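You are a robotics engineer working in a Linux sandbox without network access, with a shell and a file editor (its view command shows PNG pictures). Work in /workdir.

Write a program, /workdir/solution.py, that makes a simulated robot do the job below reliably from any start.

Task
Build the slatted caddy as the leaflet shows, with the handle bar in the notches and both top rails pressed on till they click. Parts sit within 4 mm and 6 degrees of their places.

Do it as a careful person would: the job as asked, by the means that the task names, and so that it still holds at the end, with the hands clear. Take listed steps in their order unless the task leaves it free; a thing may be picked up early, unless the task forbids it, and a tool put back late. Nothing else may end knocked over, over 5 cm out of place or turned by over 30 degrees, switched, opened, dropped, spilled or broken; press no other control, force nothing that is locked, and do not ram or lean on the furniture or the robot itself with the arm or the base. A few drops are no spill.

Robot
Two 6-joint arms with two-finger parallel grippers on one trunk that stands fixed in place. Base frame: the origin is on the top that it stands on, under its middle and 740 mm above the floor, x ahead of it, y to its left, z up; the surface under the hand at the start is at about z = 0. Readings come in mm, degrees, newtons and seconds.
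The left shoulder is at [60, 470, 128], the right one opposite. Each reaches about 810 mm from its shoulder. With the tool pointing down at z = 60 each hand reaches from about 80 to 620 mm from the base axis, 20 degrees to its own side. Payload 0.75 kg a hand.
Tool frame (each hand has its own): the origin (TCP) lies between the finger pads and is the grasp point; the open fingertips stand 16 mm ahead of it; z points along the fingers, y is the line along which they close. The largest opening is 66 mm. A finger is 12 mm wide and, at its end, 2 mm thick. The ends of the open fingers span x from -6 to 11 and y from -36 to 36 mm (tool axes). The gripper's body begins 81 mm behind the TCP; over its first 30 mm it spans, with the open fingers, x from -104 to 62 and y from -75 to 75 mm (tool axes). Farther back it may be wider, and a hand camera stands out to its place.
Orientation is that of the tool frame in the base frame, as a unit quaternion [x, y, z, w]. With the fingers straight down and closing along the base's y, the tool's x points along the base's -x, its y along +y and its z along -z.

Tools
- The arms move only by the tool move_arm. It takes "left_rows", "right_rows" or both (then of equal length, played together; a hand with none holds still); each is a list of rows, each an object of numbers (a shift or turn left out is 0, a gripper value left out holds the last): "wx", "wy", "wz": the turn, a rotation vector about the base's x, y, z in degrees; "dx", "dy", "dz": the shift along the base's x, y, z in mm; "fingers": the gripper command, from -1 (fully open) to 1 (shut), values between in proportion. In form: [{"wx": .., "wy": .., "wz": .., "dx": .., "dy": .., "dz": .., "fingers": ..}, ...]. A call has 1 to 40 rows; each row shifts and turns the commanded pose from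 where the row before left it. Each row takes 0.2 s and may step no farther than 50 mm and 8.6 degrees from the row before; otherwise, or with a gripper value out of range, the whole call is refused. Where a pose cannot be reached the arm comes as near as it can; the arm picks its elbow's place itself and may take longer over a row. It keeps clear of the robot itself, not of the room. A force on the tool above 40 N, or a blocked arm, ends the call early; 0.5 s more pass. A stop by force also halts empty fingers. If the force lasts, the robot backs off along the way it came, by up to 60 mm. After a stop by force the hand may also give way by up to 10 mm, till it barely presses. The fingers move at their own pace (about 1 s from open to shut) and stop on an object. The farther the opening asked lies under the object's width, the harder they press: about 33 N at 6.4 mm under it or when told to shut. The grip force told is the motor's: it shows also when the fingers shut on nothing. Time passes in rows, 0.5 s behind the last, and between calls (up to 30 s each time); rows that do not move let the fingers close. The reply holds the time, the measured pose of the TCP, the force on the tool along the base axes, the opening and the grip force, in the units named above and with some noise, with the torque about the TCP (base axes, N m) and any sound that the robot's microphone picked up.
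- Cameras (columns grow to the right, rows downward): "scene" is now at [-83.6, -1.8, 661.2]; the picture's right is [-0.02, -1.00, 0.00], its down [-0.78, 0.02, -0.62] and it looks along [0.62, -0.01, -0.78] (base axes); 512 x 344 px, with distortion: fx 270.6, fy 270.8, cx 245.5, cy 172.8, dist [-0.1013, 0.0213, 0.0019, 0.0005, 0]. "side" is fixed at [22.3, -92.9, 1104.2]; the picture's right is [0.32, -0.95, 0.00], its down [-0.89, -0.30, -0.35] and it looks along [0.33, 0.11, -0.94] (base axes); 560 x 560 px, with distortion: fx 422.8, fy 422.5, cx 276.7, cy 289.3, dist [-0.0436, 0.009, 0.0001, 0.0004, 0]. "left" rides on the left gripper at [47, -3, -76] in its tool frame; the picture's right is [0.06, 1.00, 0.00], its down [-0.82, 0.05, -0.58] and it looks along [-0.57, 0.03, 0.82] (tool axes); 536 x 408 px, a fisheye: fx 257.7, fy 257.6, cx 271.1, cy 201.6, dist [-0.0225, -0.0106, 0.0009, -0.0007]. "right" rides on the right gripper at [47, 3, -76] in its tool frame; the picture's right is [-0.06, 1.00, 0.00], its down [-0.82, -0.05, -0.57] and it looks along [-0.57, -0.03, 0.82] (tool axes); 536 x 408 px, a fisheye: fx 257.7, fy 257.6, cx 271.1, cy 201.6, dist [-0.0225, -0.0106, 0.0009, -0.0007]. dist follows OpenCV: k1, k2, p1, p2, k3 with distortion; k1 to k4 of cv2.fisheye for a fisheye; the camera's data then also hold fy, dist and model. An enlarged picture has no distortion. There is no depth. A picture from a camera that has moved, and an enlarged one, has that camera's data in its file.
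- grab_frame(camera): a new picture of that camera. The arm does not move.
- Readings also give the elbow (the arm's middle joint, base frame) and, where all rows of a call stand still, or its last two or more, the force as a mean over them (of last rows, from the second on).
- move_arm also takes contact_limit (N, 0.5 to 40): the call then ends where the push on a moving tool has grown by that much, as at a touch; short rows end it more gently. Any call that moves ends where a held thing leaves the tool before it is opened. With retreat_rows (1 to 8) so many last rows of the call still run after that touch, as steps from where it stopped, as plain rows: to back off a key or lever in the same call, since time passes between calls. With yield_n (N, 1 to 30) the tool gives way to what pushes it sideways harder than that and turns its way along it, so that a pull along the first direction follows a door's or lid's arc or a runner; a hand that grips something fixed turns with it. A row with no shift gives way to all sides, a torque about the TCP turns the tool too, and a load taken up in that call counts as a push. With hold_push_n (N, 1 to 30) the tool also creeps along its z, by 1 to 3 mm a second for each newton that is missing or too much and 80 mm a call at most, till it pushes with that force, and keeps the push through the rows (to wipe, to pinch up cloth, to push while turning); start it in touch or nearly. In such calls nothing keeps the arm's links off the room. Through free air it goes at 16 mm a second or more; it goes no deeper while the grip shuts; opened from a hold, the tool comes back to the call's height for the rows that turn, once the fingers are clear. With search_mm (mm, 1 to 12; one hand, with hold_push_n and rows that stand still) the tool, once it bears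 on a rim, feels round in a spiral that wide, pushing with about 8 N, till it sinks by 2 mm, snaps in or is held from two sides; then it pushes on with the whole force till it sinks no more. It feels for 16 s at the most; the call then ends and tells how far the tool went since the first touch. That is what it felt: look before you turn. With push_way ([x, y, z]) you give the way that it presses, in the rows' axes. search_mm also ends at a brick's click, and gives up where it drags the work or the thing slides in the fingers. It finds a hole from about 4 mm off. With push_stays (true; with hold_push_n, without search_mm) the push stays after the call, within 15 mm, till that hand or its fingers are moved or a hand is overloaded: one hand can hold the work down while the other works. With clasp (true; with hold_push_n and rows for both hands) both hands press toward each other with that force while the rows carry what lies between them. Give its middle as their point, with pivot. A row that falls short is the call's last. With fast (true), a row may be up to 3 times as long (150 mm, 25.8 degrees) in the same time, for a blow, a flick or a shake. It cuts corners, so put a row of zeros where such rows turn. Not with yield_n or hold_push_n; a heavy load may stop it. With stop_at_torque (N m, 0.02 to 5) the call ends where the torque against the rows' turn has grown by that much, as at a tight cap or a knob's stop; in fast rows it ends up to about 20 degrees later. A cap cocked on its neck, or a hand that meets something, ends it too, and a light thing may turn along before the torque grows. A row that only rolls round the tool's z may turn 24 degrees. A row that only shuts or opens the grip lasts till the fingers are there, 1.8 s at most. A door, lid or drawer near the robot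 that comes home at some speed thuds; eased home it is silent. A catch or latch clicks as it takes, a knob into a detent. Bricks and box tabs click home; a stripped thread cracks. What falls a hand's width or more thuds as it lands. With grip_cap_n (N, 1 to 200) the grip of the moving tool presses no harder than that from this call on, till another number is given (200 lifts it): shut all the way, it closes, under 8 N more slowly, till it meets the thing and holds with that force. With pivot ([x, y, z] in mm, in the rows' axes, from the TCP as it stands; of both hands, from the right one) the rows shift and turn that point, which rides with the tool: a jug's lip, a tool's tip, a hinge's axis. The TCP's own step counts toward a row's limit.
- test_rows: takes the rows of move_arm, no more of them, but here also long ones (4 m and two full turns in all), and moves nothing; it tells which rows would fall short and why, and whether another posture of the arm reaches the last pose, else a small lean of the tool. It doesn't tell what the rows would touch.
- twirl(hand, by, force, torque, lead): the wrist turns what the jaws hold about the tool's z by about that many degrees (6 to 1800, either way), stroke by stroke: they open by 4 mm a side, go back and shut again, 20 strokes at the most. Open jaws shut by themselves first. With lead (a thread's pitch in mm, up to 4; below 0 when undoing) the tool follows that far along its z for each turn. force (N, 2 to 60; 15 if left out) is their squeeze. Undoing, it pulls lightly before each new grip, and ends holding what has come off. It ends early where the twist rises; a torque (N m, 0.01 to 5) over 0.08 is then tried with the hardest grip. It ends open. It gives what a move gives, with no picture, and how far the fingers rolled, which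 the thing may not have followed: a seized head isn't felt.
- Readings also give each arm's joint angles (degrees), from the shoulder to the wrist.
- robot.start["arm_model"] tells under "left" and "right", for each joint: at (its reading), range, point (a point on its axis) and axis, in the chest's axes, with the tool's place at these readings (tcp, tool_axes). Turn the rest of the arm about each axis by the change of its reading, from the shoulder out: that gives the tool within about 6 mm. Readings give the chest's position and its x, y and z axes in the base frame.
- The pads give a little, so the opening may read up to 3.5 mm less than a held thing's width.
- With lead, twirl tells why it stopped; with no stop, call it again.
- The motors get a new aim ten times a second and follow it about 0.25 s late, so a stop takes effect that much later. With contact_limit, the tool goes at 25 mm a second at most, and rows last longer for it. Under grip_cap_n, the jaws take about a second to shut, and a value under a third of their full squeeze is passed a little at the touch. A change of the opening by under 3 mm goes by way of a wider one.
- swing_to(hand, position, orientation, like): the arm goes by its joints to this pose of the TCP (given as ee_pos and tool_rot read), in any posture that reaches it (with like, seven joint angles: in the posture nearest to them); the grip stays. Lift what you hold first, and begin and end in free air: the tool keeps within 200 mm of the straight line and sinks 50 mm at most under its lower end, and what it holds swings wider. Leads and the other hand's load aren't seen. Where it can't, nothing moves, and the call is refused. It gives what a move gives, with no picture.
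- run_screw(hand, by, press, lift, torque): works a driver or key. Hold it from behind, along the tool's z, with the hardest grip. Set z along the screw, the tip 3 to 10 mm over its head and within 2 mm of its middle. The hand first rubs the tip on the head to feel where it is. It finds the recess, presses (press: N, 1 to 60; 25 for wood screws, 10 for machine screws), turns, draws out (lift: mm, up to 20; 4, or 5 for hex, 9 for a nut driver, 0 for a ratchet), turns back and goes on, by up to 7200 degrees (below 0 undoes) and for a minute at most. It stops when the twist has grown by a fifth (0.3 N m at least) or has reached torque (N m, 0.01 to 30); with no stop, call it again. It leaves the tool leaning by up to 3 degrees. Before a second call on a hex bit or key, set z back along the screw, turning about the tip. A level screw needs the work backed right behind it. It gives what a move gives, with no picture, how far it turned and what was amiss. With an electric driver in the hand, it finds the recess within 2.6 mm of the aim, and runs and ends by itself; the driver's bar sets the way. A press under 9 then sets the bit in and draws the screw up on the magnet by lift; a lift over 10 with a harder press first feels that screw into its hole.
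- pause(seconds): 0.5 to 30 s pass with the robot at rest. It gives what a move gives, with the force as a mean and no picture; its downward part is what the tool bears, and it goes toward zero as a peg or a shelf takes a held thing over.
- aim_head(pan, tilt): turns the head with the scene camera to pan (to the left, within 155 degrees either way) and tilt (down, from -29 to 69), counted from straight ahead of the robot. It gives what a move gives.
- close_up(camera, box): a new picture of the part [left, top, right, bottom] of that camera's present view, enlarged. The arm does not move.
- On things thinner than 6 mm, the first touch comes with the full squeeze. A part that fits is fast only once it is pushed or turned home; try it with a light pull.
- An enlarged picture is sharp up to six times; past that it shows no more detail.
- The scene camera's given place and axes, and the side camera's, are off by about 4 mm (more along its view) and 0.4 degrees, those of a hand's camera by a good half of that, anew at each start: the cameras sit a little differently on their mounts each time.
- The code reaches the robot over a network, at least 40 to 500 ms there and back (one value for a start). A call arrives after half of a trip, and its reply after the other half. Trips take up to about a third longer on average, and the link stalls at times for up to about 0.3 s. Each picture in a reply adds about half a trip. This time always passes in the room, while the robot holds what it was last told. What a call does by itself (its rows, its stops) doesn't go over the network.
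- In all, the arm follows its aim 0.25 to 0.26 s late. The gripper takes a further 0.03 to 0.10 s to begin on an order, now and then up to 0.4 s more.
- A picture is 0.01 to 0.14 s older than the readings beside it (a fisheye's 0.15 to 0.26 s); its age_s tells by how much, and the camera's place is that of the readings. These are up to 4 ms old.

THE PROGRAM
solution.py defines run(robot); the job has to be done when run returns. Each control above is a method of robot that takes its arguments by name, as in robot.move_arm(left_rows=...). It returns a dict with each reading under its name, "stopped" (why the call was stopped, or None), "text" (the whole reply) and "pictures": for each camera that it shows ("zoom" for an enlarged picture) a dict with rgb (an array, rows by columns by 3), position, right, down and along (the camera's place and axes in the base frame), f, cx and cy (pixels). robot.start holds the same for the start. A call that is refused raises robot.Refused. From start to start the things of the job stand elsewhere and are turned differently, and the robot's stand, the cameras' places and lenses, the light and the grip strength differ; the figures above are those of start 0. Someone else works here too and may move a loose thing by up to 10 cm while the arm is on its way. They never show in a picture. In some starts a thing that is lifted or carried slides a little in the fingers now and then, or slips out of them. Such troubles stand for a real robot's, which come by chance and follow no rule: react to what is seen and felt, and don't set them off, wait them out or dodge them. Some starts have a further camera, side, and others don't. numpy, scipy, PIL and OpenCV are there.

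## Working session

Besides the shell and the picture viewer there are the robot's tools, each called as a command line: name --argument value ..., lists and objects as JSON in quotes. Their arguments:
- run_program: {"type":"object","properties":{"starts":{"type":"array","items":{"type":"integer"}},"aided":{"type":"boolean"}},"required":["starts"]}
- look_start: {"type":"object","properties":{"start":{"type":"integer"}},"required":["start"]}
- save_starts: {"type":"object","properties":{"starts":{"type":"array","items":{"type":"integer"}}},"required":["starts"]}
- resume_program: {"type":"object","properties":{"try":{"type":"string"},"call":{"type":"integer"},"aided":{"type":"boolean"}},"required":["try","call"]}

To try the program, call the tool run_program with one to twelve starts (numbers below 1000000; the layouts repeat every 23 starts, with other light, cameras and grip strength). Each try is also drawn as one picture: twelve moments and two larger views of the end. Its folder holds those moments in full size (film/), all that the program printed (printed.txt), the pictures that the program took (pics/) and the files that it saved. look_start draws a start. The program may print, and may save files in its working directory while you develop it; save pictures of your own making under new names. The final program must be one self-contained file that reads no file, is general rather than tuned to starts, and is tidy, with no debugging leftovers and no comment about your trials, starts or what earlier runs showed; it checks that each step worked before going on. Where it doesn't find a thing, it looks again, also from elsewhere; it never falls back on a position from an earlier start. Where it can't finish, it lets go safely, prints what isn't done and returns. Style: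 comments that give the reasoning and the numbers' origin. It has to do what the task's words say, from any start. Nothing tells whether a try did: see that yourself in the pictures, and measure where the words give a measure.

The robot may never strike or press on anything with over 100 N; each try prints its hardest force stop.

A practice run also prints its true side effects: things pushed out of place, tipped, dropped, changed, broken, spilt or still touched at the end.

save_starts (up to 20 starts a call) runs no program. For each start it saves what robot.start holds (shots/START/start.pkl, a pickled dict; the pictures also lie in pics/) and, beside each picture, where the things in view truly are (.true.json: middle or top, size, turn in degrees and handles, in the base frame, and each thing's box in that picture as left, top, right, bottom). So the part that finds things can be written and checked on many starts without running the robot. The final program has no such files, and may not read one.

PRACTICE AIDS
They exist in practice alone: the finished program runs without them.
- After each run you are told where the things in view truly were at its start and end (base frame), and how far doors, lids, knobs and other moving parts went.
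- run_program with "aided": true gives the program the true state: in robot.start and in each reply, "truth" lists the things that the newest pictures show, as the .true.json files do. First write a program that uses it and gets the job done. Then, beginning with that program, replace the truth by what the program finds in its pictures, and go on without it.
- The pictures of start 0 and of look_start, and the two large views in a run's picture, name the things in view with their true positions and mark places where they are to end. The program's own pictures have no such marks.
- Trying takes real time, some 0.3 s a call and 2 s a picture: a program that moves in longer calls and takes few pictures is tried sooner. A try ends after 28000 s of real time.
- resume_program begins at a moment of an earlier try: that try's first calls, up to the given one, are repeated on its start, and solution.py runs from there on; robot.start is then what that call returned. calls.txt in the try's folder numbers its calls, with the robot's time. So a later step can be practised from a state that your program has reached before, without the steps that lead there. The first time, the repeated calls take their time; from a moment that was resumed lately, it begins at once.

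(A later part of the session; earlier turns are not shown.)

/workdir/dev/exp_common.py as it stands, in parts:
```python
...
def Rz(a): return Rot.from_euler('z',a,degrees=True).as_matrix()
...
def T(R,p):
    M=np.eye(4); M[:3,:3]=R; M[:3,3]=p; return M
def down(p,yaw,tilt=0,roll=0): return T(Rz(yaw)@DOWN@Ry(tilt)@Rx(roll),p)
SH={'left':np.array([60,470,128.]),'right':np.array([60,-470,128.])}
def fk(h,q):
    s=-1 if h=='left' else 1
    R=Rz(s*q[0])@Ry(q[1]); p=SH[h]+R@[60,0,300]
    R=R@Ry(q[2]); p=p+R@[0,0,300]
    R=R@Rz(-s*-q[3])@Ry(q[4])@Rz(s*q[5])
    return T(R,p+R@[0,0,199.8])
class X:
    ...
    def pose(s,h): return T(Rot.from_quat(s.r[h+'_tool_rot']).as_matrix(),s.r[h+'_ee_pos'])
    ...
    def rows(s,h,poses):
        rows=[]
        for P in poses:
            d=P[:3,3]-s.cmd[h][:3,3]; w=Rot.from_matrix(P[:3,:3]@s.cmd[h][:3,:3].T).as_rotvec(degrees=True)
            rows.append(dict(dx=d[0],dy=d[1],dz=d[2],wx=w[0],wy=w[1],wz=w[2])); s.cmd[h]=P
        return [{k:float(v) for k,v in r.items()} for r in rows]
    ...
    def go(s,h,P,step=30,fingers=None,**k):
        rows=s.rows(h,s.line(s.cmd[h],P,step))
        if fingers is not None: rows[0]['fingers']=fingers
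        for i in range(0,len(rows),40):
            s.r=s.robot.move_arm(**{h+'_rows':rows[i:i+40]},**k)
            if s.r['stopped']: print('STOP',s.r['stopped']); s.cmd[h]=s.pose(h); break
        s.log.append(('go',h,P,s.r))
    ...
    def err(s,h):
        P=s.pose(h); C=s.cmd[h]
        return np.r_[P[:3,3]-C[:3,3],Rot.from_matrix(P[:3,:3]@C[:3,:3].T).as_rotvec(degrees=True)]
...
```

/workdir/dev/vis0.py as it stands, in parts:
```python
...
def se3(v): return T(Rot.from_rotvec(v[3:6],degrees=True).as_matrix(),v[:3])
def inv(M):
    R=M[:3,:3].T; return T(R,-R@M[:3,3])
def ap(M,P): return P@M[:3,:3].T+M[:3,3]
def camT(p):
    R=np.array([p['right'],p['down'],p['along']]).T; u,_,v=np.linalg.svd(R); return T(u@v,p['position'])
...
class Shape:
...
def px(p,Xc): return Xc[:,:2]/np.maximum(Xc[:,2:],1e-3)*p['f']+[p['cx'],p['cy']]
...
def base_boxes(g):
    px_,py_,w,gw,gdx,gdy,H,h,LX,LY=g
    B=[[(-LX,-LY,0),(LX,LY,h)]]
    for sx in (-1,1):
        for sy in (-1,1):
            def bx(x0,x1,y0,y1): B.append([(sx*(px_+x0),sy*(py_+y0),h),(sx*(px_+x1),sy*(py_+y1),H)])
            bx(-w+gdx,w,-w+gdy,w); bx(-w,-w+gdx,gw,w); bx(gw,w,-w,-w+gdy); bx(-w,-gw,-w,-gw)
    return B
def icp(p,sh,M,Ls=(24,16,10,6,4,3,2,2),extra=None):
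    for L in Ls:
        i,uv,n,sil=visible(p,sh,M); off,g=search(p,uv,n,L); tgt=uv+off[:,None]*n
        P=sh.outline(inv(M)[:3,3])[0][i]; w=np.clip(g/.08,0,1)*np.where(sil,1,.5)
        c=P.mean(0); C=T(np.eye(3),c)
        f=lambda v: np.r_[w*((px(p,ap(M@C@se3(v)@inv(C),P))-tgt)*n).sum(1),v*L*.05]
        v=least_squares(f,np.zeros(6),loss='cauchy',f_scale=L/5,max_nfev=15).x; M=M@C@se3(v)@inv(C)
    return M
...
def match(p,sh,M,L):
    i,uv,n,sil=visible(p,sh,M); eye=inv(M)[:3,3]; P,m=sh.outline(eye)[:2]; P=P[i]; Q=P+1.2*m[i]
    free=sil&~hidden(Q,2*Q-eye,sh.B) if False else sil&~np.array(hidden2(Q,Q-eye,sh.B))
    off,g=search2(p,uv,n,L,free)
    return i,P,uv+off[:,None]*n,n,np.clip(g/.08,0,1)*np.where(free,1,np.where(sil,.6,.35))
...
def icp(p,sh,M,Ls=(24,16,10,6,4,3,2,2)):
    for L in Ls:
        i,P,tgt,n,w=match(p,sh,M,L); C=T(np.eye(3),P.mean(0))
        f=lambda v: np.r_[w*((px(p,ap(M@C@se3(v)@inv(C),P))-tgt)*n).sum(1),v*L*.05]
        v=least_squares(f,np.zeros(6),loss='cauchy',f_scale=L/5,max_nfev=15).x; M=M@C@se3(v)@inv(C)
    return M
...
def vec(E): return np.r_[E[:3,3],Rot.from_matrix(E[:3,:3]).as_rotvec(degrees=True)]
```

View /tmp/m1.png

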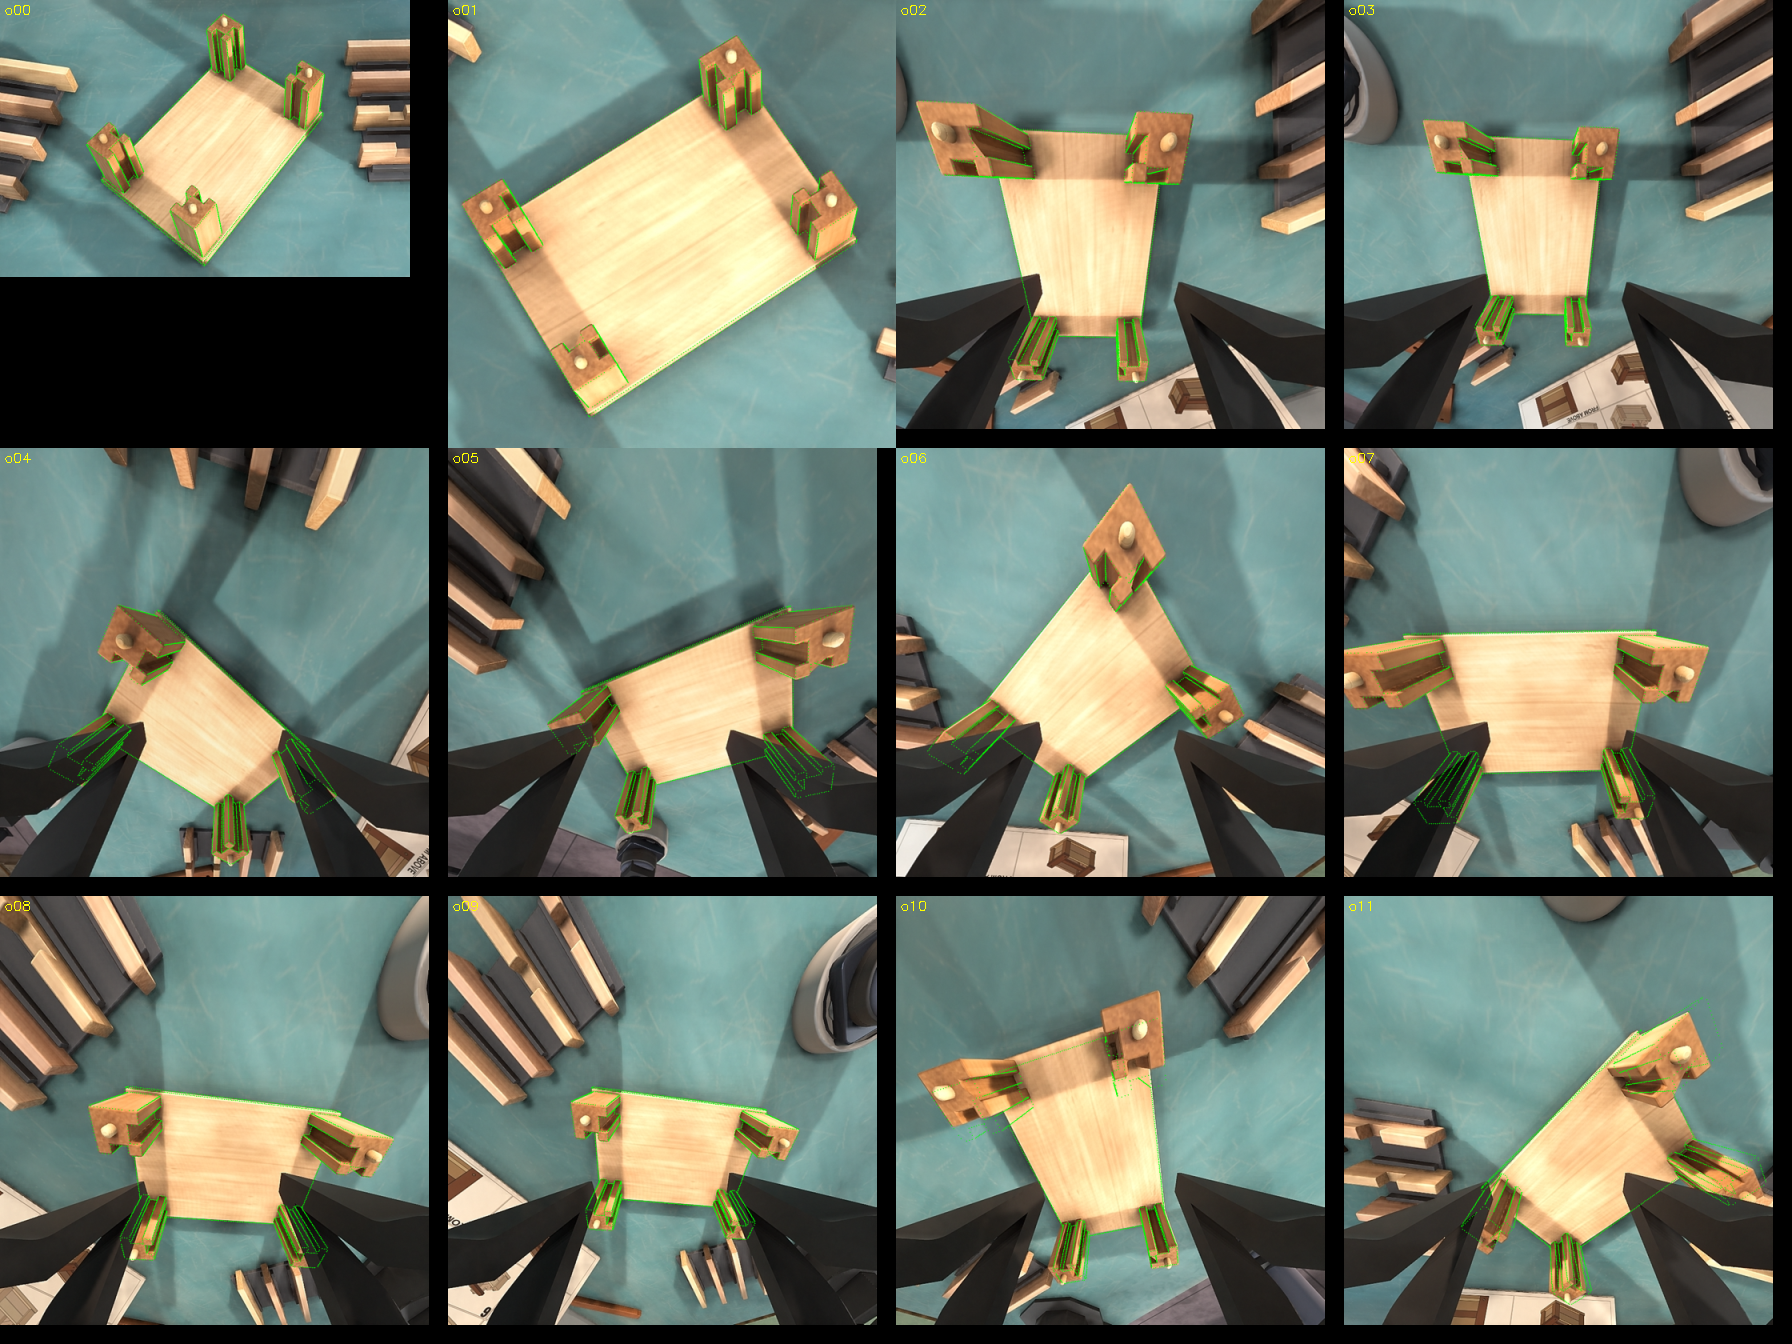

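```bash
cd /workdir; cat > /tmp/a.py <<'E'
import sys; sys.path.insert(0,'/workdir/dev')
from vis0 import *
log=pickle.load(open('/workdir/runs/006_start0/log.pkl','rb'))
pics=[l for l in log if l[0]=='pic']
g=[99.8,62,17,6.7,7.9,7.7,105,15,120,82.3,1.0]
sh=Shape(base_boxes(g[:-1])); W=T(Rz(142),[249,59,0])
out=[]; D={'left':np.eye(4),'right':np.eye(4)}
CM={'left':T(np.array([[0.058,0.998,0.001],[-0.816,0.048,-0.576],[-0.575,0.033,0.817]]).T,[47,-2.7,-75.6]),'right':T(np.array([[-0.06,0.998,0.0],[-0.816,-0.048,-0.576],[-0.574,-0.034,0.818]]).T,[47,2.7,-75.6])}
for k in CM: CM[k]=se3(vec(CM[k]))
for l in pics:
    h,tag,p,r=l[1:5]; C=camT(p); tool=C@inv(CM[h])
    M=icp(p,sh,inv(T(D[h][:3,:3]@tool[:3,:3],tool[:3,3]+D[h][:3,3])@CM[h])@W)
    true=W@inv(M)@inv(CM[h]); D[h]=T(true[:3,:3]@tool[:3,:3].T,true[:3,3]-tool[:3,3])
    i,P,tgt,n,w=match(p,sh,M,3); e=((px(p,ap(M,P))-tgt)*n).sum(1)
    cmd=l[6][h]; q=np.delete(r[h+'_joint angles'],2)
    print(h[0],tag,'true-read',vec(D[h]),'read-cmd',vec(T(tool[:3,:3]@cmd[:3,:3].T,tool[:3,3]-cmd[:3,3])).round(1),'%.2f'%np.median(np.abs(e[w>.3])), q if tag=='pose' else '')
    out.append((h,tag,q,tool,true))
pickle.dump(out,open('/tmp/cal0.pkl','wb'))
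E
time python3 /tmp/a.py
```

```text
l pose true-read [ 2.64  3.4  -4.13  0.63  0.17 -1.93] read-cmd [-1.3  4.3 -3.1  0.3  0.2  0.4] 0.35 [64.   9.7 83.6  0.1 87.2 26.3]
l pose true-read [ 3.11  3.3  -4.92  0.55  0.13 -1.9 ] read-cmd [ 0.   1.9 -3.1  0.2  0.1  0.3] 0.36 [63.9 10.7 70.8  0.  98.7 26.2]
l pose true-read [ 2.59  3.12 -3.24  0.63  0.07 -1.93] read-cmd [-0.   1.6 -0.1 -0.1 -0.   0.3] 0.44 [64.  10.8 89.   0.  80.1 26.2]
l pose true-read [ 3.54  0.94 -3.85  0.67  0.39 -2.25] read-cmd [ -1.8   2.3 -11.1   1.    1.7   0.1] 0.41 [ 58.    8.8  86.4   0.9  86.8 -32. ]
l pose true-read [ 0.9  -0.54 -3.32  0.42  0.09 -1.89] read-cmd [ 0.4  4.5 -3.4  1.2  1.4  0.5] 0.36 [ 58.   13.   79.    0.8  89.9 -91.6]
l pose true-read [ 1.93  3.5  -3.74  0.87  0.31 -1.81] read-cmd [ 1.6  5.3 -3.9  0.8 -0.4 -0. ] 0.35 [69.3 13.  79.1 -0.7 88.5 79.1]
l pose true-read [-0.04  3.66 -4.1   0.88  0.19 -2.05] read-cmd [ 1.7  5.5 -4.6  1.5 -0.4 -0.1] 0.41 [ 72.3  20.7  71.7  -0.8  89.  122.1]
l pose true-read [ 3.43  2.99 -4.17  1.27 -0.28 -1.74] read-cmd [ 0.1  0.3 -4.   0.3 -0.  -0.1] 0.43 [ 68.7  -6.5 105.9 -11.3  64.1  34.1]
l pose true-read [ 3.6   2.67 -4.14  0.14  0.72 -1.83] read-cmd [-0.9  2.  -3.3  0.3  0.3 -0.3] 0.36 [ 58.4  44.3  29.8   8.1 124.6  23.9]
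l pose true-read [ 3.64  2.07 -3.7   1.15  0.35 -1.81] read-cmd [  1.2   1.3 -11.6   1.3   0.2  -0.1] 0.34 [73.6 30.7 58.8  0.1 92.  35.3]
l rep true-read [ 3.14  2.95 -3.72  0.57  0.14 -1.91] read-cmd [ 0.3  1.8 -7.4  0.8  0.2  0.3] 0.40 
l rep true-read [ 2.77  3.29 -3.9   0.61  0.2  -1.93] read-cmd [ 2.9  3.2 -7.4  0.8  0.2  0. ] 0.41 
l rep true-read [ 2.71  3.45 -4.15  0.63  0.17 -1.9 ] read-cmd [-2.2  5.3 -5.   0.6  0.1  0.2] 0.36 
l rep true-read [ 2.63  3.47 -4.19  0.63  0.15 -1.93] read-cmd [ 0.8  6.2 -4.   0.4  0.1  0.1] 0.38 
l rep true-read [ 2.61  3.23 -3.88  0.6   0.18 -1.94] read-cmd [ 0.5 -0.1 -8.1  0.8  0.2  0.1] 0.42 
l rep true-read [ 2.64  3.37 -3.86  0.61  0.17 -1.93] read-cmd [ 0.4  0.1 -5.7  0.6  0.2  0.1] 0.42 
l rep true-read [ 2.71  3.34 -4.32  0.55  0.18 -1.94] read-cmd [ -1.5   4.2 -12.5   1.6   0.6   0.2] 0.39 
l rep true-read [ 2.8   3.13 -4.15  0.54  0.12 -1.87] read-cmd [ -1.6   3.  -10.1   1.    0.6   0.1] 0.39 
l rep true-read [ 2.55  3.48 -4.    0.56  0.16 -1.95] read-cmd [-1.1  3.  -9.7  1.   0.5 -0.4] 0.41 
l rep true-read [ 2.39  3.   -3.69  0.8   0.03 -1.93] read-cmd [ 0.1  0.5 -7.6  0.6  0.2  0.2] 0.40 
l rep true-read [ 2.67  3.15 -4.03  0.56  0.17 -1.94] read-cmd [ 0.8  6.5 -3.8 -0.1  0.1  0. ] 0.34 
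l rep true-read [ 2.54  3.09 -3.92  0.54  0.3  -2.01] read-cmd [ 2.4  1.9 -6.6  0.6  0.4  0.3] 0.42 
l rep true-read [ 2.75  3.57 -4.07  0.73  0.12 -1.92] read-cmd [-0.7  4.6 -3.1  0.4  0.1  0.1] 0.35 
r pose true-read [-9.3   7.77 -2.92  2.79  0.55  1.74] read-cmd [ 1.2 -2.9 -3.2 -0.3 -0.2 -0.5] 0.42 [68.5 28.2 55.6 -0.2 96.4  8.9]
r pose true-read [-8.56  7.85 -3.48  2.94  0.52  2.07] read-cmd [-0.8  0.1 -3.3 -0.3 -0.1 -0.2] 0.41 [ 68.4  30.2  40.5  -0.2 109.4   8.4]
r pose true-read [-8.68  8.15 -1.82  2.73  0.56  1.64] read-cmd [ 2.7 -2.6  1.6  0.2 -0.4 -0.1] 0.47 [68.7 29.9 59.4 -0.2 90.4  8.8]
r pose true-read [-6.83  5.75 -2.74  2.43  0.44  1.85] read-cmd [-1.  -0.8 -3.8 -0.8  1.2 -0.1] 0.42 [ 65.7  36.   42.5   0.9 102.7 -64. ]
r pose true-read [-8.78  9.53 -3.15  2.71  0.57  2.01] read-cmd [  3.1   1.3 -13.1  -1.9  -0.5   0.1] 0.41 [73.5 29.7 55.  -0.9 97.1 63. ]
r pose true-read [-6.43  6.26  0.3   2.68 -0.35  1.11] read-cmd [-0.9  1.7 -9.8 -0.9  0.9 -0.1] 0.36 [ 63.6  10.1  86.3   9.9  67.  -28.7]
r pose true-read [-9.16  8.17 -2.99  2.82  0.64  1.8 ] read-cmd [-0.1 -1.7 -5.7 -0.6 -0.1  0.2] 0.40 [72.3 36.5 47.7 -0.3 96.2 22. ]
r rep true-read [-8.86  8.95 -2.27  2.85  0.41  1.64] read-cmd [ -1.6   1.1 -13.4  -1.    0.3  -0.4] 0.44 
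r rep true-read [-8.95  8.67 -2.34  2.85  0.49  1.78] read-cmd [  1.9   0.3 -10.6  -0.7   0.2  -0.1] 0.44 
r rep true-read [-9.21  8.19 -2.7   2.74  0.53  1.66] read-cmd [-1.9 -0.9 -8.  -0.6  0.2 -0.3] 0.45 
r rep true-read [-9.03  8.56 -2.22  2.75  0.51  1.75] read-cmd [ -1.1   2.7 -13.4  -1.2   0.4  -0.3] 0.46 
r rep true-read [-8.9   8.2  -2.75  2.78  0.53  1.73] read-cmd [ 0.6 -3.4 -3.4 -0.4  0.1 -0.3] 0.43 
r rep true-read [-9.    8.21 -2.17  2.76  0.54  1.73] read-cmd [ 0.7 -0.7 -3.9 -0.2 -0.  -0.2] 0.44 
r rep true-read [-8.76  8.28 -3.14  2.82  0.51  1.74] read-cmd [-0.  -1.7 -6.5 -0.7  0.2 -0.2] 0.45 
r rep true-read [-9.25  8.8  -2.83  2.93  0.5   1.77] read-cmd [ 0.9 -1.  -3.3 -0.3 -0.   0. ] 0.43 
r rep true-read [-8.91  8.26 -2.61  2.84  0.49  1.71] read-cmd [ 0.4 -1.3 -3.6 -0.5  0.1 -0.7] 0.46 
r rep true-read [-8.98  7.93 -2.98  2.85  0.52  1.74] read-cmd [ 1.5 -1.4 -3.8 -0.5  0.  -0.2] 0.43 
r rep true-read [-9.35  8.42 -2.24  2.73  0.52  1.71] read-cmd [ -0.7   2.4 -13.4  -1.3   0.2   0. ] 0.45 
r rep true-read [-9.32  8.46 -2.62  2.77  0.67  1.75] read-cmd [  2.4   1.1 -12.1  -0.9   0.5  -0. ] 0.43 
r rep true-read [-8.56  8.05 -3.37  2.7   0.28  1.57] read-cmd [-1.5 -0.8 -6.6 -0.8 -0.1 -0.1] 0.43 
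real	0m10.182s
user	0m10.167s
sys	0m0.373s
```

```bash
cd /workdir; cat >> dev/exp_common.py <<'E'
def ik(h,P,q0):
    q=np.array(q0,float)
    def e(q):
        F=fk(h,q); return np.r_[P[:3,3]-F[:3,3],Rot.from_matrix(P[:3,:3]@F[:3,:3].T).as_rotvec()*200]
    for _ in range(20):
        r=e(q)
        if np.abs(r).max()<1e-4: break
        J=np.array([(r-e(q+1e-3*d))/1e-3 for d in np.eye(6)]).T
        q=q+np.clip(np.linalg.solve(J,r),-15,15)
    return q
E
cat > solution.py <<'E'
import sys; sys.path.insert(0,'/workdir/dev')
from exp_common import *
def run(robot):
    x=X(robot); h='left'; out=[]
    try:
        P=down([220,10,170],0)
        x.go(h,down([220,30,220],0))
        r=robot.swing_to(hand=h,position=[220,10,170],orientation=[0,1,0,0]); x.r=r; x.cmd[h]=P; print(r['text'][:300])
        q0=ik(h,P,x.q(h)); print(q0)
        def play(tag,offs):
            x.r=robot.move_arm(left_rows=x.rows(h,[fk(h,q0+o) for o in offs]))
            q=(ik(h,x.pose(h),x.q(h))+x.q(h))/2
            out.append((tag,np.zeros(6)+offs[-1],q-q0,x.q(h)-q0,x.r['left_force'],x.r['time']))
        s=np.array([1,1,-1,1,1,1.])
        for a in list(np.arange(0,1.5,.15))+list(np.arange(1.5,-1.5,-.15))+list(np.arange(-1.5,1.01,.15)): play('stair',[a*s])
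        rng=np.random.default_rng(0)
        for rep in range(4):
            play('rand',[rng.normal(0,1,6)])
            play('one fast',[-2*s,-2*s,0*s]); play('hold',[0*s])
        for rep in range(4):
            play('rand',[rng.normal(0,1,6)])
            play('one slow',[-2*s,-2*s]+[-a*s for a in np.linspace(1.75,0,8)]); play('hold',[0*s])
        for rep in range(4):
            play('rand',[rng.normal(0,1,6)])
            play('dith14',[a*(-1)**i*s for i,a in enumerate(np.linspace(1.4,0,15))]); play('hold',[0*s])
        for rep in range(4):
            play('rand',[rng.normal(0,1,6)])
            play('dith30',[a*(-1)**i*s for i,a in enumerate(np.linspace(1.4,0,31))]); play('hold',[0*s])
    finally: pickle.dump(out,open('out.pkl','wb'))
E
```

```text
(no output)
```

run_program --starts '[0]'

```text
start 0: the program ran to its end; ended at 141 s after 97 calls; force stops 0; side effects: none; picture: runs/007_start0/film.png
truly, at the start (base frame, mm): caddy base middle [249.0, 59.0, 59.0], turned 142.0 degrees; long side slat middle [205.0, 372.0, 31.0], turned -101.0 degrees; plain end slat middle [378.0, -170.0, 31.0], turned -90.0 degrees; long side slat middle [256.0, 362.0, 31.0], turned -101.0 degrees; plain end slat middle [326.0, -170.0, 31.0], turned -90.0 degrees; long side slat middle [307.0, 352.0, 31.0], turned -101.0 degrees; notched end slat middle [274.0, -170.0, 31.0], turned -90.0 degrees; long side slat middle [358.0, 342.0, 31.0], turned -101.0 degrees; notched end slat middle [222.0, -170.0, 31.0], turned -90.0 degrees; handle bar middle [640.0, 339.0, 9.0], turned -58.0 degrees; top rail middle [196.0, -295.0, 8.0], turned 113.0 degrees; top rail middle [411.0, -397.0, 8.0], turned 34.0 degrees; slat holder middle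 [282.0, 357.0, 10.0], turned -101.0 degrees; slat holder middle [300.0, -170.0, 10.0], turned -90.0 degrees
truly, at the end (base frame, mm): caddy base middle [249.0, 59.0, 59.0], turned 142.0 degrees; long side slat middle [205.0, 372.0, 31.0], turned -101.0 degrees; plain end slat middle [378.0, -170.0, 31.0], turned -90.0 degrees; long side slat middle [256.0, 362.0, 31.0], turned -101.0 degrees; plain end slat middle [326.0, -170.0, 31.0], turned -90.0 degrees; long side slat middle [307.0, 352.0, 31.0], turned -101.0 degrees; notched end slat middle [274.0, -170.0, 31.0], turned -90.0 degrees; long side slat middle [358.0, 342.0, 31.0], turned -101.0 degrees; notched end slat middle [222.0, -170.0, 31.0], turned -90.0 degrees; handle bar middle [640.0, 339.0, 9.0], turned -58.0 degrees; top rail middle [196.0, -295.0, 8.0], turned 113.0 degrees; top rail middle [411.0, -397.0, 8.0], turned 34.0 degrees; slat holder middle [300.0, -170.0, 10.0], turned -90.0 degrees; slat holder middle [282.0, 357.0, 10.0], turned -101.0 degrees; leaflet middle [617.0, -31.0, 133.0], turned -88.0 degrees
time: 4.0
left_ee_pos: [221.9, 11.3, 166.8]
left_tool_rot: [0.001, 1.0, 0.005, 0.001]
left_force: [1.3, -0.9, 0.7]
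left_ft_torque: [0.05, -0.02, -0.06]
left_opening: 65.9
left_gripper_force: 0.0
left_joint angles: [70.7, 26.8, 0.0, 63.7, -0.2, 90.0, 70.5]
left_elbow: [122.2, 292.6, 369.8]
right_ee_p
[70.82 26.38 63.68  0.   89.94 70.82]
```

```bash
cd /workdir; d=$(ls -d runs/* | tail -1); python3 - <<E
import pickle, numpy as np
np.set_printoptions(precision=2, suppress=True, linewidth=200)
o=pickle.load(open('$d/out.pkl','rb'))
for t,c,q,q2,f,tm in o:
    if t=='stair': print('%.2f'%c[0],q*[1,1,-1,1,1,1])
    elif t!='rand': print(t,q*[1,1,-1,1,1,1])
E
python3 -c "import matplotlib" 
```

```text
0.00 [-0.13  0.37 -0.21 -0.19 -0.01 -0.18]
0.15 [-0.11  0.64 -0.21 -0.09  0.12 -0.11]
0.30 [ 0.08  0.83 -0.18  0.08  0.26  0.03]
0.45 [ 0.07  0.87 -0.13  0.39  0.32  0.13]
0.60 [ 0.38  0.9  -0.1   0.4   0.32  0.44]
0.75 [ 0.6   1.33 -0.16  0.48  0.71  0.71]
0.90 [ 0.67  1.39 -0.04  0.87  0.78  0.83]
1.05 [ 0.78  1.37 -0.08  0.89  0.65  0.94]
1.20 [ 0.98  1.52 -0.04  1.17  0.9   1.08]
1.35 [1.14 1.67 0.16 1.22 1.02 1.24]
1.50 [1.21 1.86 0.24 1.37 1.35 1.31]
1.35 [1.21 1.97 0.55 1.37 1.55 1.31]
1.20 [1.2  1.97 0.54 1.4  1.34 1.31]
1.05 [1.18 1.94 0.51 1.12 1.02 1.28]
0.90 [1.17 1.95 0.51 1.12 1.02 1.28]
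0.75 [1.12 2.   0.58 0.65 0.8  1.17]
0.60 [0.92 1.95 0.52 0.66 0.73 1.02]
0.45 [0.61 2.   0.59 0.64 0.82 0.77]
0.30 [0.59 1.99 0.55 0.33 0.68 0.7 ]
0.15 [0.38 2.   0.51 0.33 0.7  0.49]
0.00 [ 0.3   1.93 -0.03  0.15 -0.09  0.41]
-0.15 [ 0.11  1.9  -0.13  0.18 -0.08  0.21]
-0.30 [-0.11  1.67 -0.37 -0.01 -0.18 -0.05]
-0.45 [-0.21  1.44 -0.68 -0.15 -0.46 -0.26]
-0.60 [-0.41  1.26 -0.93 -0.19 -0.63 -0.46]
-0.75 [-0.65  1.17 -0.98 -0.3  -0.67 -0.8 ]
-0.90 [-0.69  1.06 -0.95 -0.85 -0.85 -0.79]
-1.05 [-0.82  1.06 -0.97 -0.85 -0.86 -0.91]
-1.20 [-1.02  0.85 -1.3  -0.94 -1.1  -1.11]
-1.35 [-1.12  0.82 -1.34 -1.04 -1.19 -1.22]
-1.50 [-1.21  0.65 -1.34 -1.59 -1.33 -1.29]
-1.35 [-1.21  0.56 -1.35 -1.42 -1.33 -1.29]
-1.20 [-1.21  0.56 -1.39 -1.42 -1.32 -1.29]
-1.05 [-1.22  0.61 -1.3  -0.97 -0.69 -1.31]
-0.90 [-1.22  0.56 -1.37 -0.88 -0.87 -1.31]
-0.75 [-1.11  0.58 -1.32 -0.92 -1.02 -1.1 ]
-0.60 [-0.84  0.54 -1.39 -0.88 -0.87 -0.88]
-0.45 [-0.82  0.57 -1.33 -0.4  -0.43 -0.76]
-0.30 [-0.62  0.57 -1.27 -0.4  -0.42 -0.62]
-0.15 [-0.33  0.53 -1.33 -0.43 -0.51 -0.38]
-0.00 [-0.3   0.53 -1.25 -0.01 -0.31 -0.3 ]
0.15 [-0.11  0.56 -1.16  0.04 -0.25 -0.11]
0.30 [-0.04  0.87 -0.62  0.28  0.58 -0.09]
0.45 [ 0.26  0.87 -0.58  0.27  0.34  0.31]
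0.60 [ 0.27  1.32 -0.12  0.5   0.76  0.33]
0.75 [ 0.44  1.35 -0.03  0.55  0.79  0.5 ]
0.90 [0.61 1.4  0.04 0.87 0.85 0.77]
one fast [-0.13  0.33 -1.25 -0.05 -0.22 -0.61]
hold [-0.13  0.35 -1.21  0.01 -0.14 -0.56]
one fast [ 0.    0.43 -0.78 -0.11  0.15 -0.16]
hold [ 0.    0.45 -0.79 -0.05  0.06 -0.1 ]
one fast [ 0.01  0.97 -0.1  -0.13  0.43  0.01]
hold [-0.01  0.97 -0.13 -0.11  0.31 -0.01]
one fast [-0.14  0.48 -1.12 -0.1  -0.25 -0.56]
hold [-0.11  0.48 -1.08 -0.1  -0.26 -0.43]
one slow [-0.23  0.41 -1.08 -0.1  -0.18 -0.17]
hold [-0.21  0.44 -1.1  -0.03 -0.29 -0.16]
one slow [-0.21  0.65 -0.75 -0.13  0.11 -0.1 ]
hold [-0.2   0.75 -0.56 -0.13  0.25 -0.09]
one slow [-0.23  0.74 -0.52 -0.2   0.35 -0.17]
hold [-0.22  0.78 -0.3  -0.18  0.44 -0.12]
one slow [-0.21  0.62 -0.62 -0.29  0.3   0.06]
hold [-0.21  0.63 -0.54 -0.24  0.33  0.06]
dith14 [-0.02  1.56 -0.23  0.11  0.32  0.04]
hold [-0.02  1.57 -0.19  0.11  0.34  0.04]
dith14 [-0.03  1.46 -0.08  0.14  0.33  0.03]
hold [-0.03  1.47 -0.06  0.14  0.35  0.03]
dith14 [-0.13  1.27  0.01  0.06  0.11 -0.29]
hold [-0.13  1.27  0.01  0.06  0.11 -0.29]
dith14 [-0.02  1.63  0.19  0.18  0.28 -0.13]
hold [-0.02  1.61  0.17  0.18  0.27 -0.07]
dith30 [-0.05  1.29  0.17  0.01  0.63 -0.2 ]
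hold [-0.05  1.29  0.17  0.01  0.63 -0.2 ]
dith30 [-0.1   1.56  0.02 -0.02  0.65 -0.21]
hold [-0.1   1.58  0.09 -0.02  0.69 -0.2 ]
dith30 [-0.13  1.48 -0.13  0.28  0.07 -0.28]
hold [-0.13  1.47 -0.15  0.28  0.06 -0.29]
dith30 [-0.1   1.4  -0.13  0.07  0.45 -0.26]
hold [-0.1   1.4  -0.07  0.07  0.46 -0.26]Traceback (most recent call last):
  File "<string>", line 1, in <module>
    import matplotlib
ModuleNotFoundError: No module named 'matplotlib'
```

```bash
cd /workdir; cat > solution.py <<'E'
import sys; sys.path.insert(0,'/workdir/dev')
from exp_common import *
def run(robot):
    x=X(robot); h='left'; out=[]
    try:
        P=down([220,10,170],0)
        x.go(h,down([220,30,220],0))
        r=robot.swing_to(hand=h,position=[220,10,170],orientation=[0,1,0,0]); x.r=r; x.cmd[h]=P
        q0=ik(h,P,x.q(h))
        def play(tag,poses,**k):
            x.r=robot.move_arm(left_rows=x.rows(h,poses),**k)
            q=(ik(h,x.pose(h),x.q(h))+x.q(h))/2
            out.append((tag,q-ik(h,poses[-1],q),x.err(h),x.r['left_force'],x.r['time']))
        def sh(d): Q=P.copy(); Q[:3,3]+=d; return Q
        for i in range(10): play('tiny',[sh([.02*(-1)**i,0,0])])
        for i in range(10): play('q6',[fk(h,q0+[0,0,0,0,0,.3*i])])
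        for i in range(10): play('q1',[fk(h,q0+[.15*i,0,0,0,0,0])])
        play('up',[sh([0,0,20]),sh([0,0,40])])
        for i in range(14): play('desc',[sh([0,0,30-3*i])])
        play('up',[sh([0,0,20]),sh([0,0,40])])
        for i in range(10): play('desc3',[sh([0,0,30-4*i+k]) for k in (3,2,1,0)],contact_limit=10)
        for i in range(6):
            play('up',[sh([0,0,20]),sh([0,0,40])])
            play('rep',[sh([0,0,40-4*k]) for k in range(1,11)])
    finally: pickle.dump(out,open('out.pkl','wb'))
E
```

```text
(no output)
```

run_program --starts '[0]'

```text
start 0: the program ran to its end; ended at 89 s after 70 calls; force stops 0; side effects: none; picture: runs/008_start0/film.png
truly, at the start (base frame, mm): caddy base middle [249.0, 59.0, 59.0], turned 142.0 degrees; long side slat middle [205.0, 372.0, 31.0], turned -101.0 degrees; plain end slat middle [378.0, -170.0, 31.0], turned -90.0 degrees; long side slat middle [256.0, 362.0, 31.0], turned -101.0 degrees; plain end slat middle [326.0, -170.0, 31.0], turned -90.0 degrees; long side slat middle [307.0, 352.0, 31.0], turned -101.0 degrees; notched end slat middle [274.0, -170.0, 31.0], turned -90.0 degrees; long side slat middle [358.0, 342.0, 31.0], turned -101.0 degrees; notched end slat middle [222.0, -170.0, 31.0], turned -90.0 degrees; handle bar middle [640.0, 339.0, 9.0], turned -58.0 degrees; top rail middle [196.0, -295.0, 8.0], turned 113.0 degrees; top rail middle [411.0, -397.0, 8.0], turned 34.0 degrees; slat holder middle [282.0, 357.0, 10.0], turned -101.0 degrees; slat holder middle [300.0, -170.0, 10.0], turned -90.0 degrees
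truly, at the end (base frame, mm): caddy base middle [249.0, 59.0, 59.0], turned 142.0 degrees; long side slat middle [205.0, 372.0, 31.0], turned -101.0 degrees; plain end slat middle [378.0, -170.0, 31.0], turned -90.0 degrees; long side slat middle [256.0, 362.0, 31.0], turned -101.0 degrees; plain end slat middle [326.0, -170.0, 31.0], turned -90.0 degrees; long side slat middle [307.0, 352.0, 31.0], turned -101.0 degrees; notched end slat middle [274.0, -170.0, 31.0], turned -90.0 degrees; long side slat middle [358.0, 342.0, 31.0], turned -101.0 degrees; notched end slat middle [222.0, -170.0, 31.0], turned -90.0 degrees; handle bar middle [640.0, 339.0, 9.0], turned -58.0 degrees; top rail middle [196.0, -295.0, 8.0], turned 113.0 degrees; top rail middle [411.0, -397.0, 8.0], turned 34.0 degrees; slat holder middle [300.0, -170.0, 10.0], turned -90.0 degrees; slat holder middle [282.0, 357.0, 10.0], turned -101.0 degrees; leaflet middle [617.0, -31.0, 133.0], turned -88.0 degrees
```

```bash
cd /workdir; d=$(ls -d runs/* | tail -1); python3 - <<E
import pickle, numpy as np
np.set_printoptions(precision=2, suppress=True, linewidth=200)
o=pickle.load(open('$d/out.pkl','rb'))
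for t,q,e,f,tm in o:
    if t!='up': print(t,q,e[:3].round(1))
E
```

```text
tiny [-0.11  0.53  0.1  -0.14 -0.   -0.27] [ 1.5  0.6 -4.6]
tiny [-0.13  0.58  0.05 -0.11  0.07 -0.29] [ 1.4  0.7 -4.9]
tiny [-0.12  0.56  0.09 -0.11  0.04 -0.28] [ 1.3  0.8 -5.1]
tiny [-0.13  0.55  0.12 -0.11  0.03 -0.28] [ 1.3  0.9 -5.2]
tiny [-0.12  0.58  0.15 -0.13  0.07 -0.27] [ 1.3  1.  -5.5]
tiny [-0.12  0.58  0.17 -0.13  0.05 -0.27] [ 1.2  1.  -5.7]
tiny [-0.09  0.58  0.19 -0.13  0.03 -0.25] [ 0.9  0.9 -5.9]
tiny [-0.09  0.61  0.14 -0.15  0.1  -0.25] [ 0.9  1.  -6. ]
tiny [-0.1   0.67  0.15 -0.09  0.1  -0.26] [ 0.8  1.  -6.2]
tiny [-0.1   0.67  0.17 -0.09  0.08 -0.32] [ 0.7  1.  -6.4]
q6 [-0.1   0.67  0.19 -0.09  0.06 -0.31] [ 0.6  1.  -6.6]
q6 [-0.1   0.69  0.21  0.12  0.1  -0.29] [-0.1  0.8 -6.7]
q6 [-0.09  0.65  0.29  0.1  -0.12 -0.26] [ 0.1  0.3 -6.9]
q6 [-0.1   0.7   0.24  0.14 -0.09 -0.63] [ 0.   0.4 -7.1]
q6 [-0.04  0.67  0.42 -0.04 -0.16 -0.23] [ 0.5  1.  -7.9]
q6 [-0.03  0.7   0.38 -0.12  0.   -0.46] [ 0.4  1.5 -8. ]
q6 [-0.04  0.65  0.46 -0.11 -0.09 -0.45] [ 0.4  1.5 -8.1]
q6 [-0.03  0.71  0.37 -0.12  0.   -0.36] [ 0.4  1.4 -8.1]
q6 [-0.04  0.71  0.45 -0.1  -0.09 -0.3 ] [ 0.4  1.4 -8.2]
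q6 [-0.03  0.76  0.38 -0.12  0.04 -0.16] [ 0.4  1.4 -8.2]
q1 [-0.03  0.76  0.39 -0.13  0.03  0.45] [ 0.4  1.4 -8.3]
q1 [-0.08  0.75  0.4  -0.13  0.02  0.39] [ 0.8  1.6 -8.3]
q1 [-0.19  0.78  0.34 -0.15  0.11  0.44] [ 1.4  1.9 -8.2]
q1 [-0.3   0.79  0.35  0.14 -0.24  0.42] [ 2.1  0.7 -8.5]
q1 [-0.3   0.79  0.54  0.06 -0.39  0.08] [ 2.1  1.1 -9.4]
q1 [-0.27  0.77  0.67  0.01 -0.46  0.06] [ 2.2  1.2 -9.8]
q1 [-0.29  0.79  0.63  0.05 -0.33  0.13] [ 1.8  1.4 -9.8]
q1 [-0.26  0.78  0.66 -0.02 -0.23  0.1 ] [ 1.8  1.9 -9.8]
q1 [-0.39  0.78  0.66 -0.02 -0.24  0.12] [ 2.7  2.1 -9.9]
q1 [-0.29  0.81  0.62 -0.02  0.1   0.11] [ 1.9  2.9 -9.9]
desc [ 0.26  0.81 -0.23  0.01  0.41  0.04] [-1.9 -0.8 -5.4]
desc [ 0.28  0.89 -0.54 -0.02  0.52  0.06] [-1.8 -1.5 -4.4]
desc [ 0.26  0.98 -0.21 -0.01  0.28  0.05] [-1.8 -1.2 -7.1]
desc [ 0.27  1.01 -0.14 -0.01  0.22  0.11] [-1.9 -1.3 -7.8]
desc [ 0.25  1.02  0.38  0.01 -0.03  0.09] [ -1.9  -0.3 -10.6]
desc [ 0.19  1.07  0.3   0.01 -0.    0.08] [ -1.7  -0.4 -10.5]
desc [ 0.19  1.15 -0.1   0.01  0.28  0.09] [-1.7 -0.8 -9. ]
desc [ 0.21  1.11  0.1  -0.04  0.09  0.1 ] [-1.7 -0.5 -9.9]
desc [ 0.19  1.17 -0.15 -0.02  0.12  0.09] [-1.3 -1.1 -9.2]
desc [0.17 1.15 0.09 0.03 0.03 0.06] [ -1.4  -0.7 -10.1]
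desc [ 0.2   1.15  0.12 -0.04  0.08  0.09] [ -1.5  -0.4 -10.3]
desc [ 0.19  1.13  0.13 -0.04  0.14  0.09] [ -1.5  -0.2 -10. ]
desc [0.16 1.14 0.   0.03 0.12 0.06] [-1.4 -0.5 -9.7]
desc [ 0.16  1.17 -0.27  0.03  0.31  0.05] [-1.2 -0.8 -8.3]
desc3 [ 0.17  0.81 -0.11  0.01  0.25  0.06] [-1.3 -0.6 -6. ]
desc3 [ 0.14  0.93 -0.26  0.01  0.27  0.04] [-0.7 -1.  -6.4]
desc3 [0.15 0.97 0.2  0.03 0.1  0.04] [-1.2 -0.3 -9. ]
desc3 [ 0.15  1.06 -0.02  0.03  0.18 -0.  ] [-1.1 -0.7 -8.7]
desc3 [ 0.09  1.11 -0.16  0.03  0.27 -0.02] [-0.8 -0.7 -8.4]
desc3 [ 0.08  1.15 -0.21  0.03  0.32  0.03] [-0.7 -0.8 -8.5]
desc3 [ 0.09  1.14 -0.04  0.03  0.17  0.04] [-0.9 -0.6 -9.3]
desc3 [ 0.07  1.18 -0.36  0.03  0.4   0.02] [-0.6 -0.7 -8. ]
desc3 [ 0.1   1.21 -0.54 -0.01  0.38  0.05] [-0.5 -1.4 -7.4]
desc3 [ 0.12  1.12 -0.09 -0.02  0.17  0.07] [-1.2 -0.4 -8.9]
rep [ 0.1   1.46 -0.02 -0.03  0.14  0.05] [ -0.7  -0.6 -12.1]
rep [ 0.1   1.43  0.17 -0.05  0.09  0.05] [ -0.8   0.1 -13. ]
rep [ 0.09  1.43 -0.36 -0.04  0.28  0.04] [ -0.2  -1.1 -10.1]
rep [ 0.09  1.57 -0.24 -0.03  0.25  0.04] [ -0.3  -1.  -11.9]
rep [ 0.06  1.55 -0.5   0.01  0.33  0.01] [  0.   -1.5 -10.3]
rep [ 0.07  1.56 -0.11  0.01  0.25  0.02] [ -0.4  -0.4 -12.6]
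```

```bash
cd /workdir
cat > /tmp/a.py <<'E'
import sys; sys.path.insert(0,'/workdir/dev')
from vis0 import *
D=pickle.load(open('/tmp/cal0.pkl','rb'))
for h in SH:
    d=[x for x in D if x[0]==h and x[1]=='pose']
    qs=[ik(h,x[3],x[2]) for x in d]
    def f(v):
        out=[]
        for x,q in zip(d,qs):
            P=T(Rz(v[14]),[v[12],v[13],0])@fk(h,q+v[:6])@se3(v[6:12]); e=vec(inv(P)@x[4]); out.append(e/[.3,.3,.3,.1,.1,.1])
        return np.r_[np.concatenate(out),v/np.r_[[2]*6,[2]*3,[.25]*3,.5,.5,.3]]
    r=least_squares(f,np.zeros(15)); print(h,r.x); print(r.fun[:-15].reshape(-1,6)*[.3,.3,.3,.1,.1,.1])
E
python3 /tmp/a.py
cat > /tmp/b.py <<'E'
import json, numpy as np
from scipy import ndimage
def rect(c,size,yaw):
    u=np.array([np.cos(np.radians(yaw)),np.sin(np.radians(yaw))]); return np.array(c[:2]),u,np.array(size[:2])/2
X,Y,A=np.meshgrid(np.arange(130,400,5.),np.arange(-160,120,5.),np.arange(-180,180,2.5),indexing='ij')
C=np.stack([X,Y],-1); U=np.stack([np.cos(np.radians(A)),np.sin(np.radians(A))],-1); V=U[...,::-1]*[-1,1]
def gap(c,u,h):
    v=u[::-1]*[-1,1]; d=C-c; g=[]
    for ax in (U,V,u+0*U,v+0*U):
        dot=lambda w: np.abs((ax*w).sum(-1))
        g.append(dot(d)-120*dot(U)-82*dot(V)-h[0]*dot(u)-h[1]*dot(v))
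    return np.max(g,0)
L=np.array([60,470]);R=np.array([60,-470]); n=lambda a: np.linalg.norm(a,axis=-1)
reachL=np.max([np.minimum(n(C+s*62*V+35*U-L),n(C+s*62*V-35*U-L)) for s in (1,-1)],0)
reachR=np.max([n(C+s*100*U-R) for s in (1,-1)],0)
pole=np.min([n(C+s*100*U) for s in (1,-1)]+[n(C+s*62*V) for s in (1,-1)],0)
for i in range(23):
    t={}
    for cam in ('scene','side'):
        for x in json.load(open(f'/workdir/shots/{i}/pics/000_{cam}.true.json'))['things']: t[(x['name'],tuple(x['centre']))]=x
    b=[x for x in t.values() if x['name']=='caddy base'][0]
    g=gap(np.zeros(2),np.array([1.,0]),[45,45])
    for x in t.values():
        if x is b: continue
        s=x['size'] if x['tilt']==0 else [x['size'][0],12]
        g=np.minimum(g,gap(*rect(x['centre'],s,x['yaw'])))
    y0=(b['yaw']+90)%180-90
    cost=np.hypot(n(C-b['centre'][:2]),(A-y0)*2); s=np.unravel_index(cost.argmin(),cost.shape)
    lab,_=ndimage.label(g>min(8,g[s]-1)); line=f"{i} {b['centre'][:2]} {y0} gap {g[s]:.0f} L{reachL[s]:.0f} R{reachR[s]:.0f}"
    for lim in (535,548):
        ok=(reachL<lim)&(reachR<lim)&(g>12)&(pole>115)&(lab==lab[s])
        if ok.any():
            k=np.unravel_index(np.where(ok,cost,1e9).argmin(),cost.shape); line+=f' | {C[k]} {A[k]} n={ok.sum()}'
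        else: line+=' | none'
    print(line)
E
python3 /tmp/b.py
```

```text
left [-0.22  0.2   0.34 -0.09  0.15 -2.09 -0.71  2.3   0.72 -0.1   0.03  0.03 -0.04 -0.42 -0.04]
[[ 0.55  0.08  0.26  0.07 -0.11 -0.01]
 [ 0.65  0.52  1.06  0.11 -0.18 -0.03]
 [ 0.13 -0.3  -0.64  0.02 -0.17 -0.02]
 [-0.05  0.57 -0.08  0.15  0.09  0.3 ]
 [-0.32 -0.3  -0.64 -0.16  0.11 -0.05]
 [-0.22 -0.49 -0.14 -0.09  0.05 -0.13]
 [ 0.21  0.16  0.14 -0.02 -0.17  0.11]
 [-0.02  0.17  0.33  0.05 -0.03 -0.05]
 [-0.41  0.3   0.23  0.01  0.   -0.  ]
 [-0.54 -0.65 -0.49 -0.15  0.41 -0.12]]
right [ 0.63  0.13  0.06  1.29 -2.45 -1.8   1.19  1.98  1.43 -0.27 -0.1  -0.03 -0.21 -0.47 -0.76]
[[ 0.37  0.42  0.19 -0.03  0.01  0.09]
 [ 0.18 -0.03  0.79 -0.13 -0.12  0.04]
 [-0.43  0.07 -0.83 -0.01  0.06  0.06]
 [-0.15  0.14 -0.14 -0.03  0.1   0.04]
 [-0.02 -0.04  0.18  0.09  0.02 -0.18]
 [ 0.18 -0.41 -0.33  0.07 -0.03 -0.05]
 [-0.11 -0.11  0.17 -0.   -0.04  0.01]]
0 [249.0, 59.0] -38.0 gap 41 L455 R601 | [235.  20.] -22.5 n=362 | [250.  30.] -22.5 n=1228
1 [200.0, -48.0] -5.0 gap 25 L587 R476 | [210. -10.] -20.0 n=522 | [210. -20.] -17.5 n=2640
2 [308.0, -45.0] 29.0 gap 27 L633 R582 | [195. -55.] 85.0 n=1464 | [240.   5.] -2.5 n=3222
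3 [285.0, -46.0] 49.0 gap 24 L605 R579 | [200. -55.] 87.5 n=4116 | [220. -50.] 80.0 n=10812
4 [270.0, -26.0] 11.0 gap 41 L592 R556 | [250.   5.] -15.0 n=1178 | [250.   0.] -7.5 n=3566
5 [224.0, -31.0] -23.0 gap 41 L555 R484 | [225. -15.] -27.5 n=4124 | [225. -25.] -25.0 n=11222
6 [215.0, -64.0] -70.0 gap 22 L530 R513 | [215. -65.] -70.0 n=2054 | [215. -65.] -70.0 n=6026
7 [277.0, -65.0] 7.0 gap 40 L630 R523 | [240. -15.] -30.0 n=2172 | [270.   0.] -12.5 n=6422
8 [213.0, -52.0] -24.0 gap 35 L570 R467 | [205. -25.] -32.5 n=2252 | [205. -35.] -30.0 n=5686
9 [248.0, -36.0] -7.0 gap 30 L581 R512 | [170. -50.] 75.0 n=244 | [210. -20.] -17.5 n=452
10 [187.0, -56.0] -74.0 gap 26 L510 R521 | [185. -55.] -75.0 n=3906 | [185. -55.] -75.0 n=9096
11 [358.0, -3.0] 0.0 gap 16 L599 R613 | [220.   5.] -7.5 n=6 | [255.   5.] -7.5 n=50
12 [295.0, -19.0] 78.0 gap 23 L559 R605 | [250. -55.] 107.5 n=4116 | [260. -55.] 97.5 n=10986
13 [215.0, 0.0] -49.0 gap 30 L490 R554 | [215. -10.] -42.5 n=1540 | [215.  -5.] -47.5 n=4262
14 [235.0, -89.0] -57.0 gap 34 L573 R480 | [225. -65.] -67.5 n=1154 | [235. -70.] -62.5 n=3062
15 [196.0, 30.0] 12.0 gap 23 L521 R571 | [210.  20.] -10.0 n=868 | [215.  10.] 2.5 n=2600
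16 [213.0, -37.0] 9.0 gap 15 L587 R519 | [215.   0.] -12.5 n=1608 | [215.  -5.] -7.5 n=4288
17 [237.0, -35.0] -42.0 gap 23 L538 R513 | [235. -30.] -42.5 n=2756 | [235. -35.] -42.5 n=6268
18 [197.0, -47.0] 6.0 gap 23 L589 R493 | [245. -45.] -55.0 n=1564 | [215.  -5.] -5.0 n=4910
19 [263.0, -34.0] 81.0 gap 59 L553 R578 | [240. -55.] 105.0 n=3228 | [250. -55.] 92.5 n=9336
20 [202.0, 8.0] -79.0 gap 34 L458 R591 | [190. -40.] -72.5 n=4126 | [195. -30.] -75.0 n=11696
21 [338.0, -10.0] 89.0 gap 32 L561 R626 | [275. -15.] 142.5 n=1316 | [315. -25.] 135.0 n=3662
22 [255.0, -113.0] 9.0 gap 30 L674 R474 | none | [160. -85.] 87.5 n=60
```

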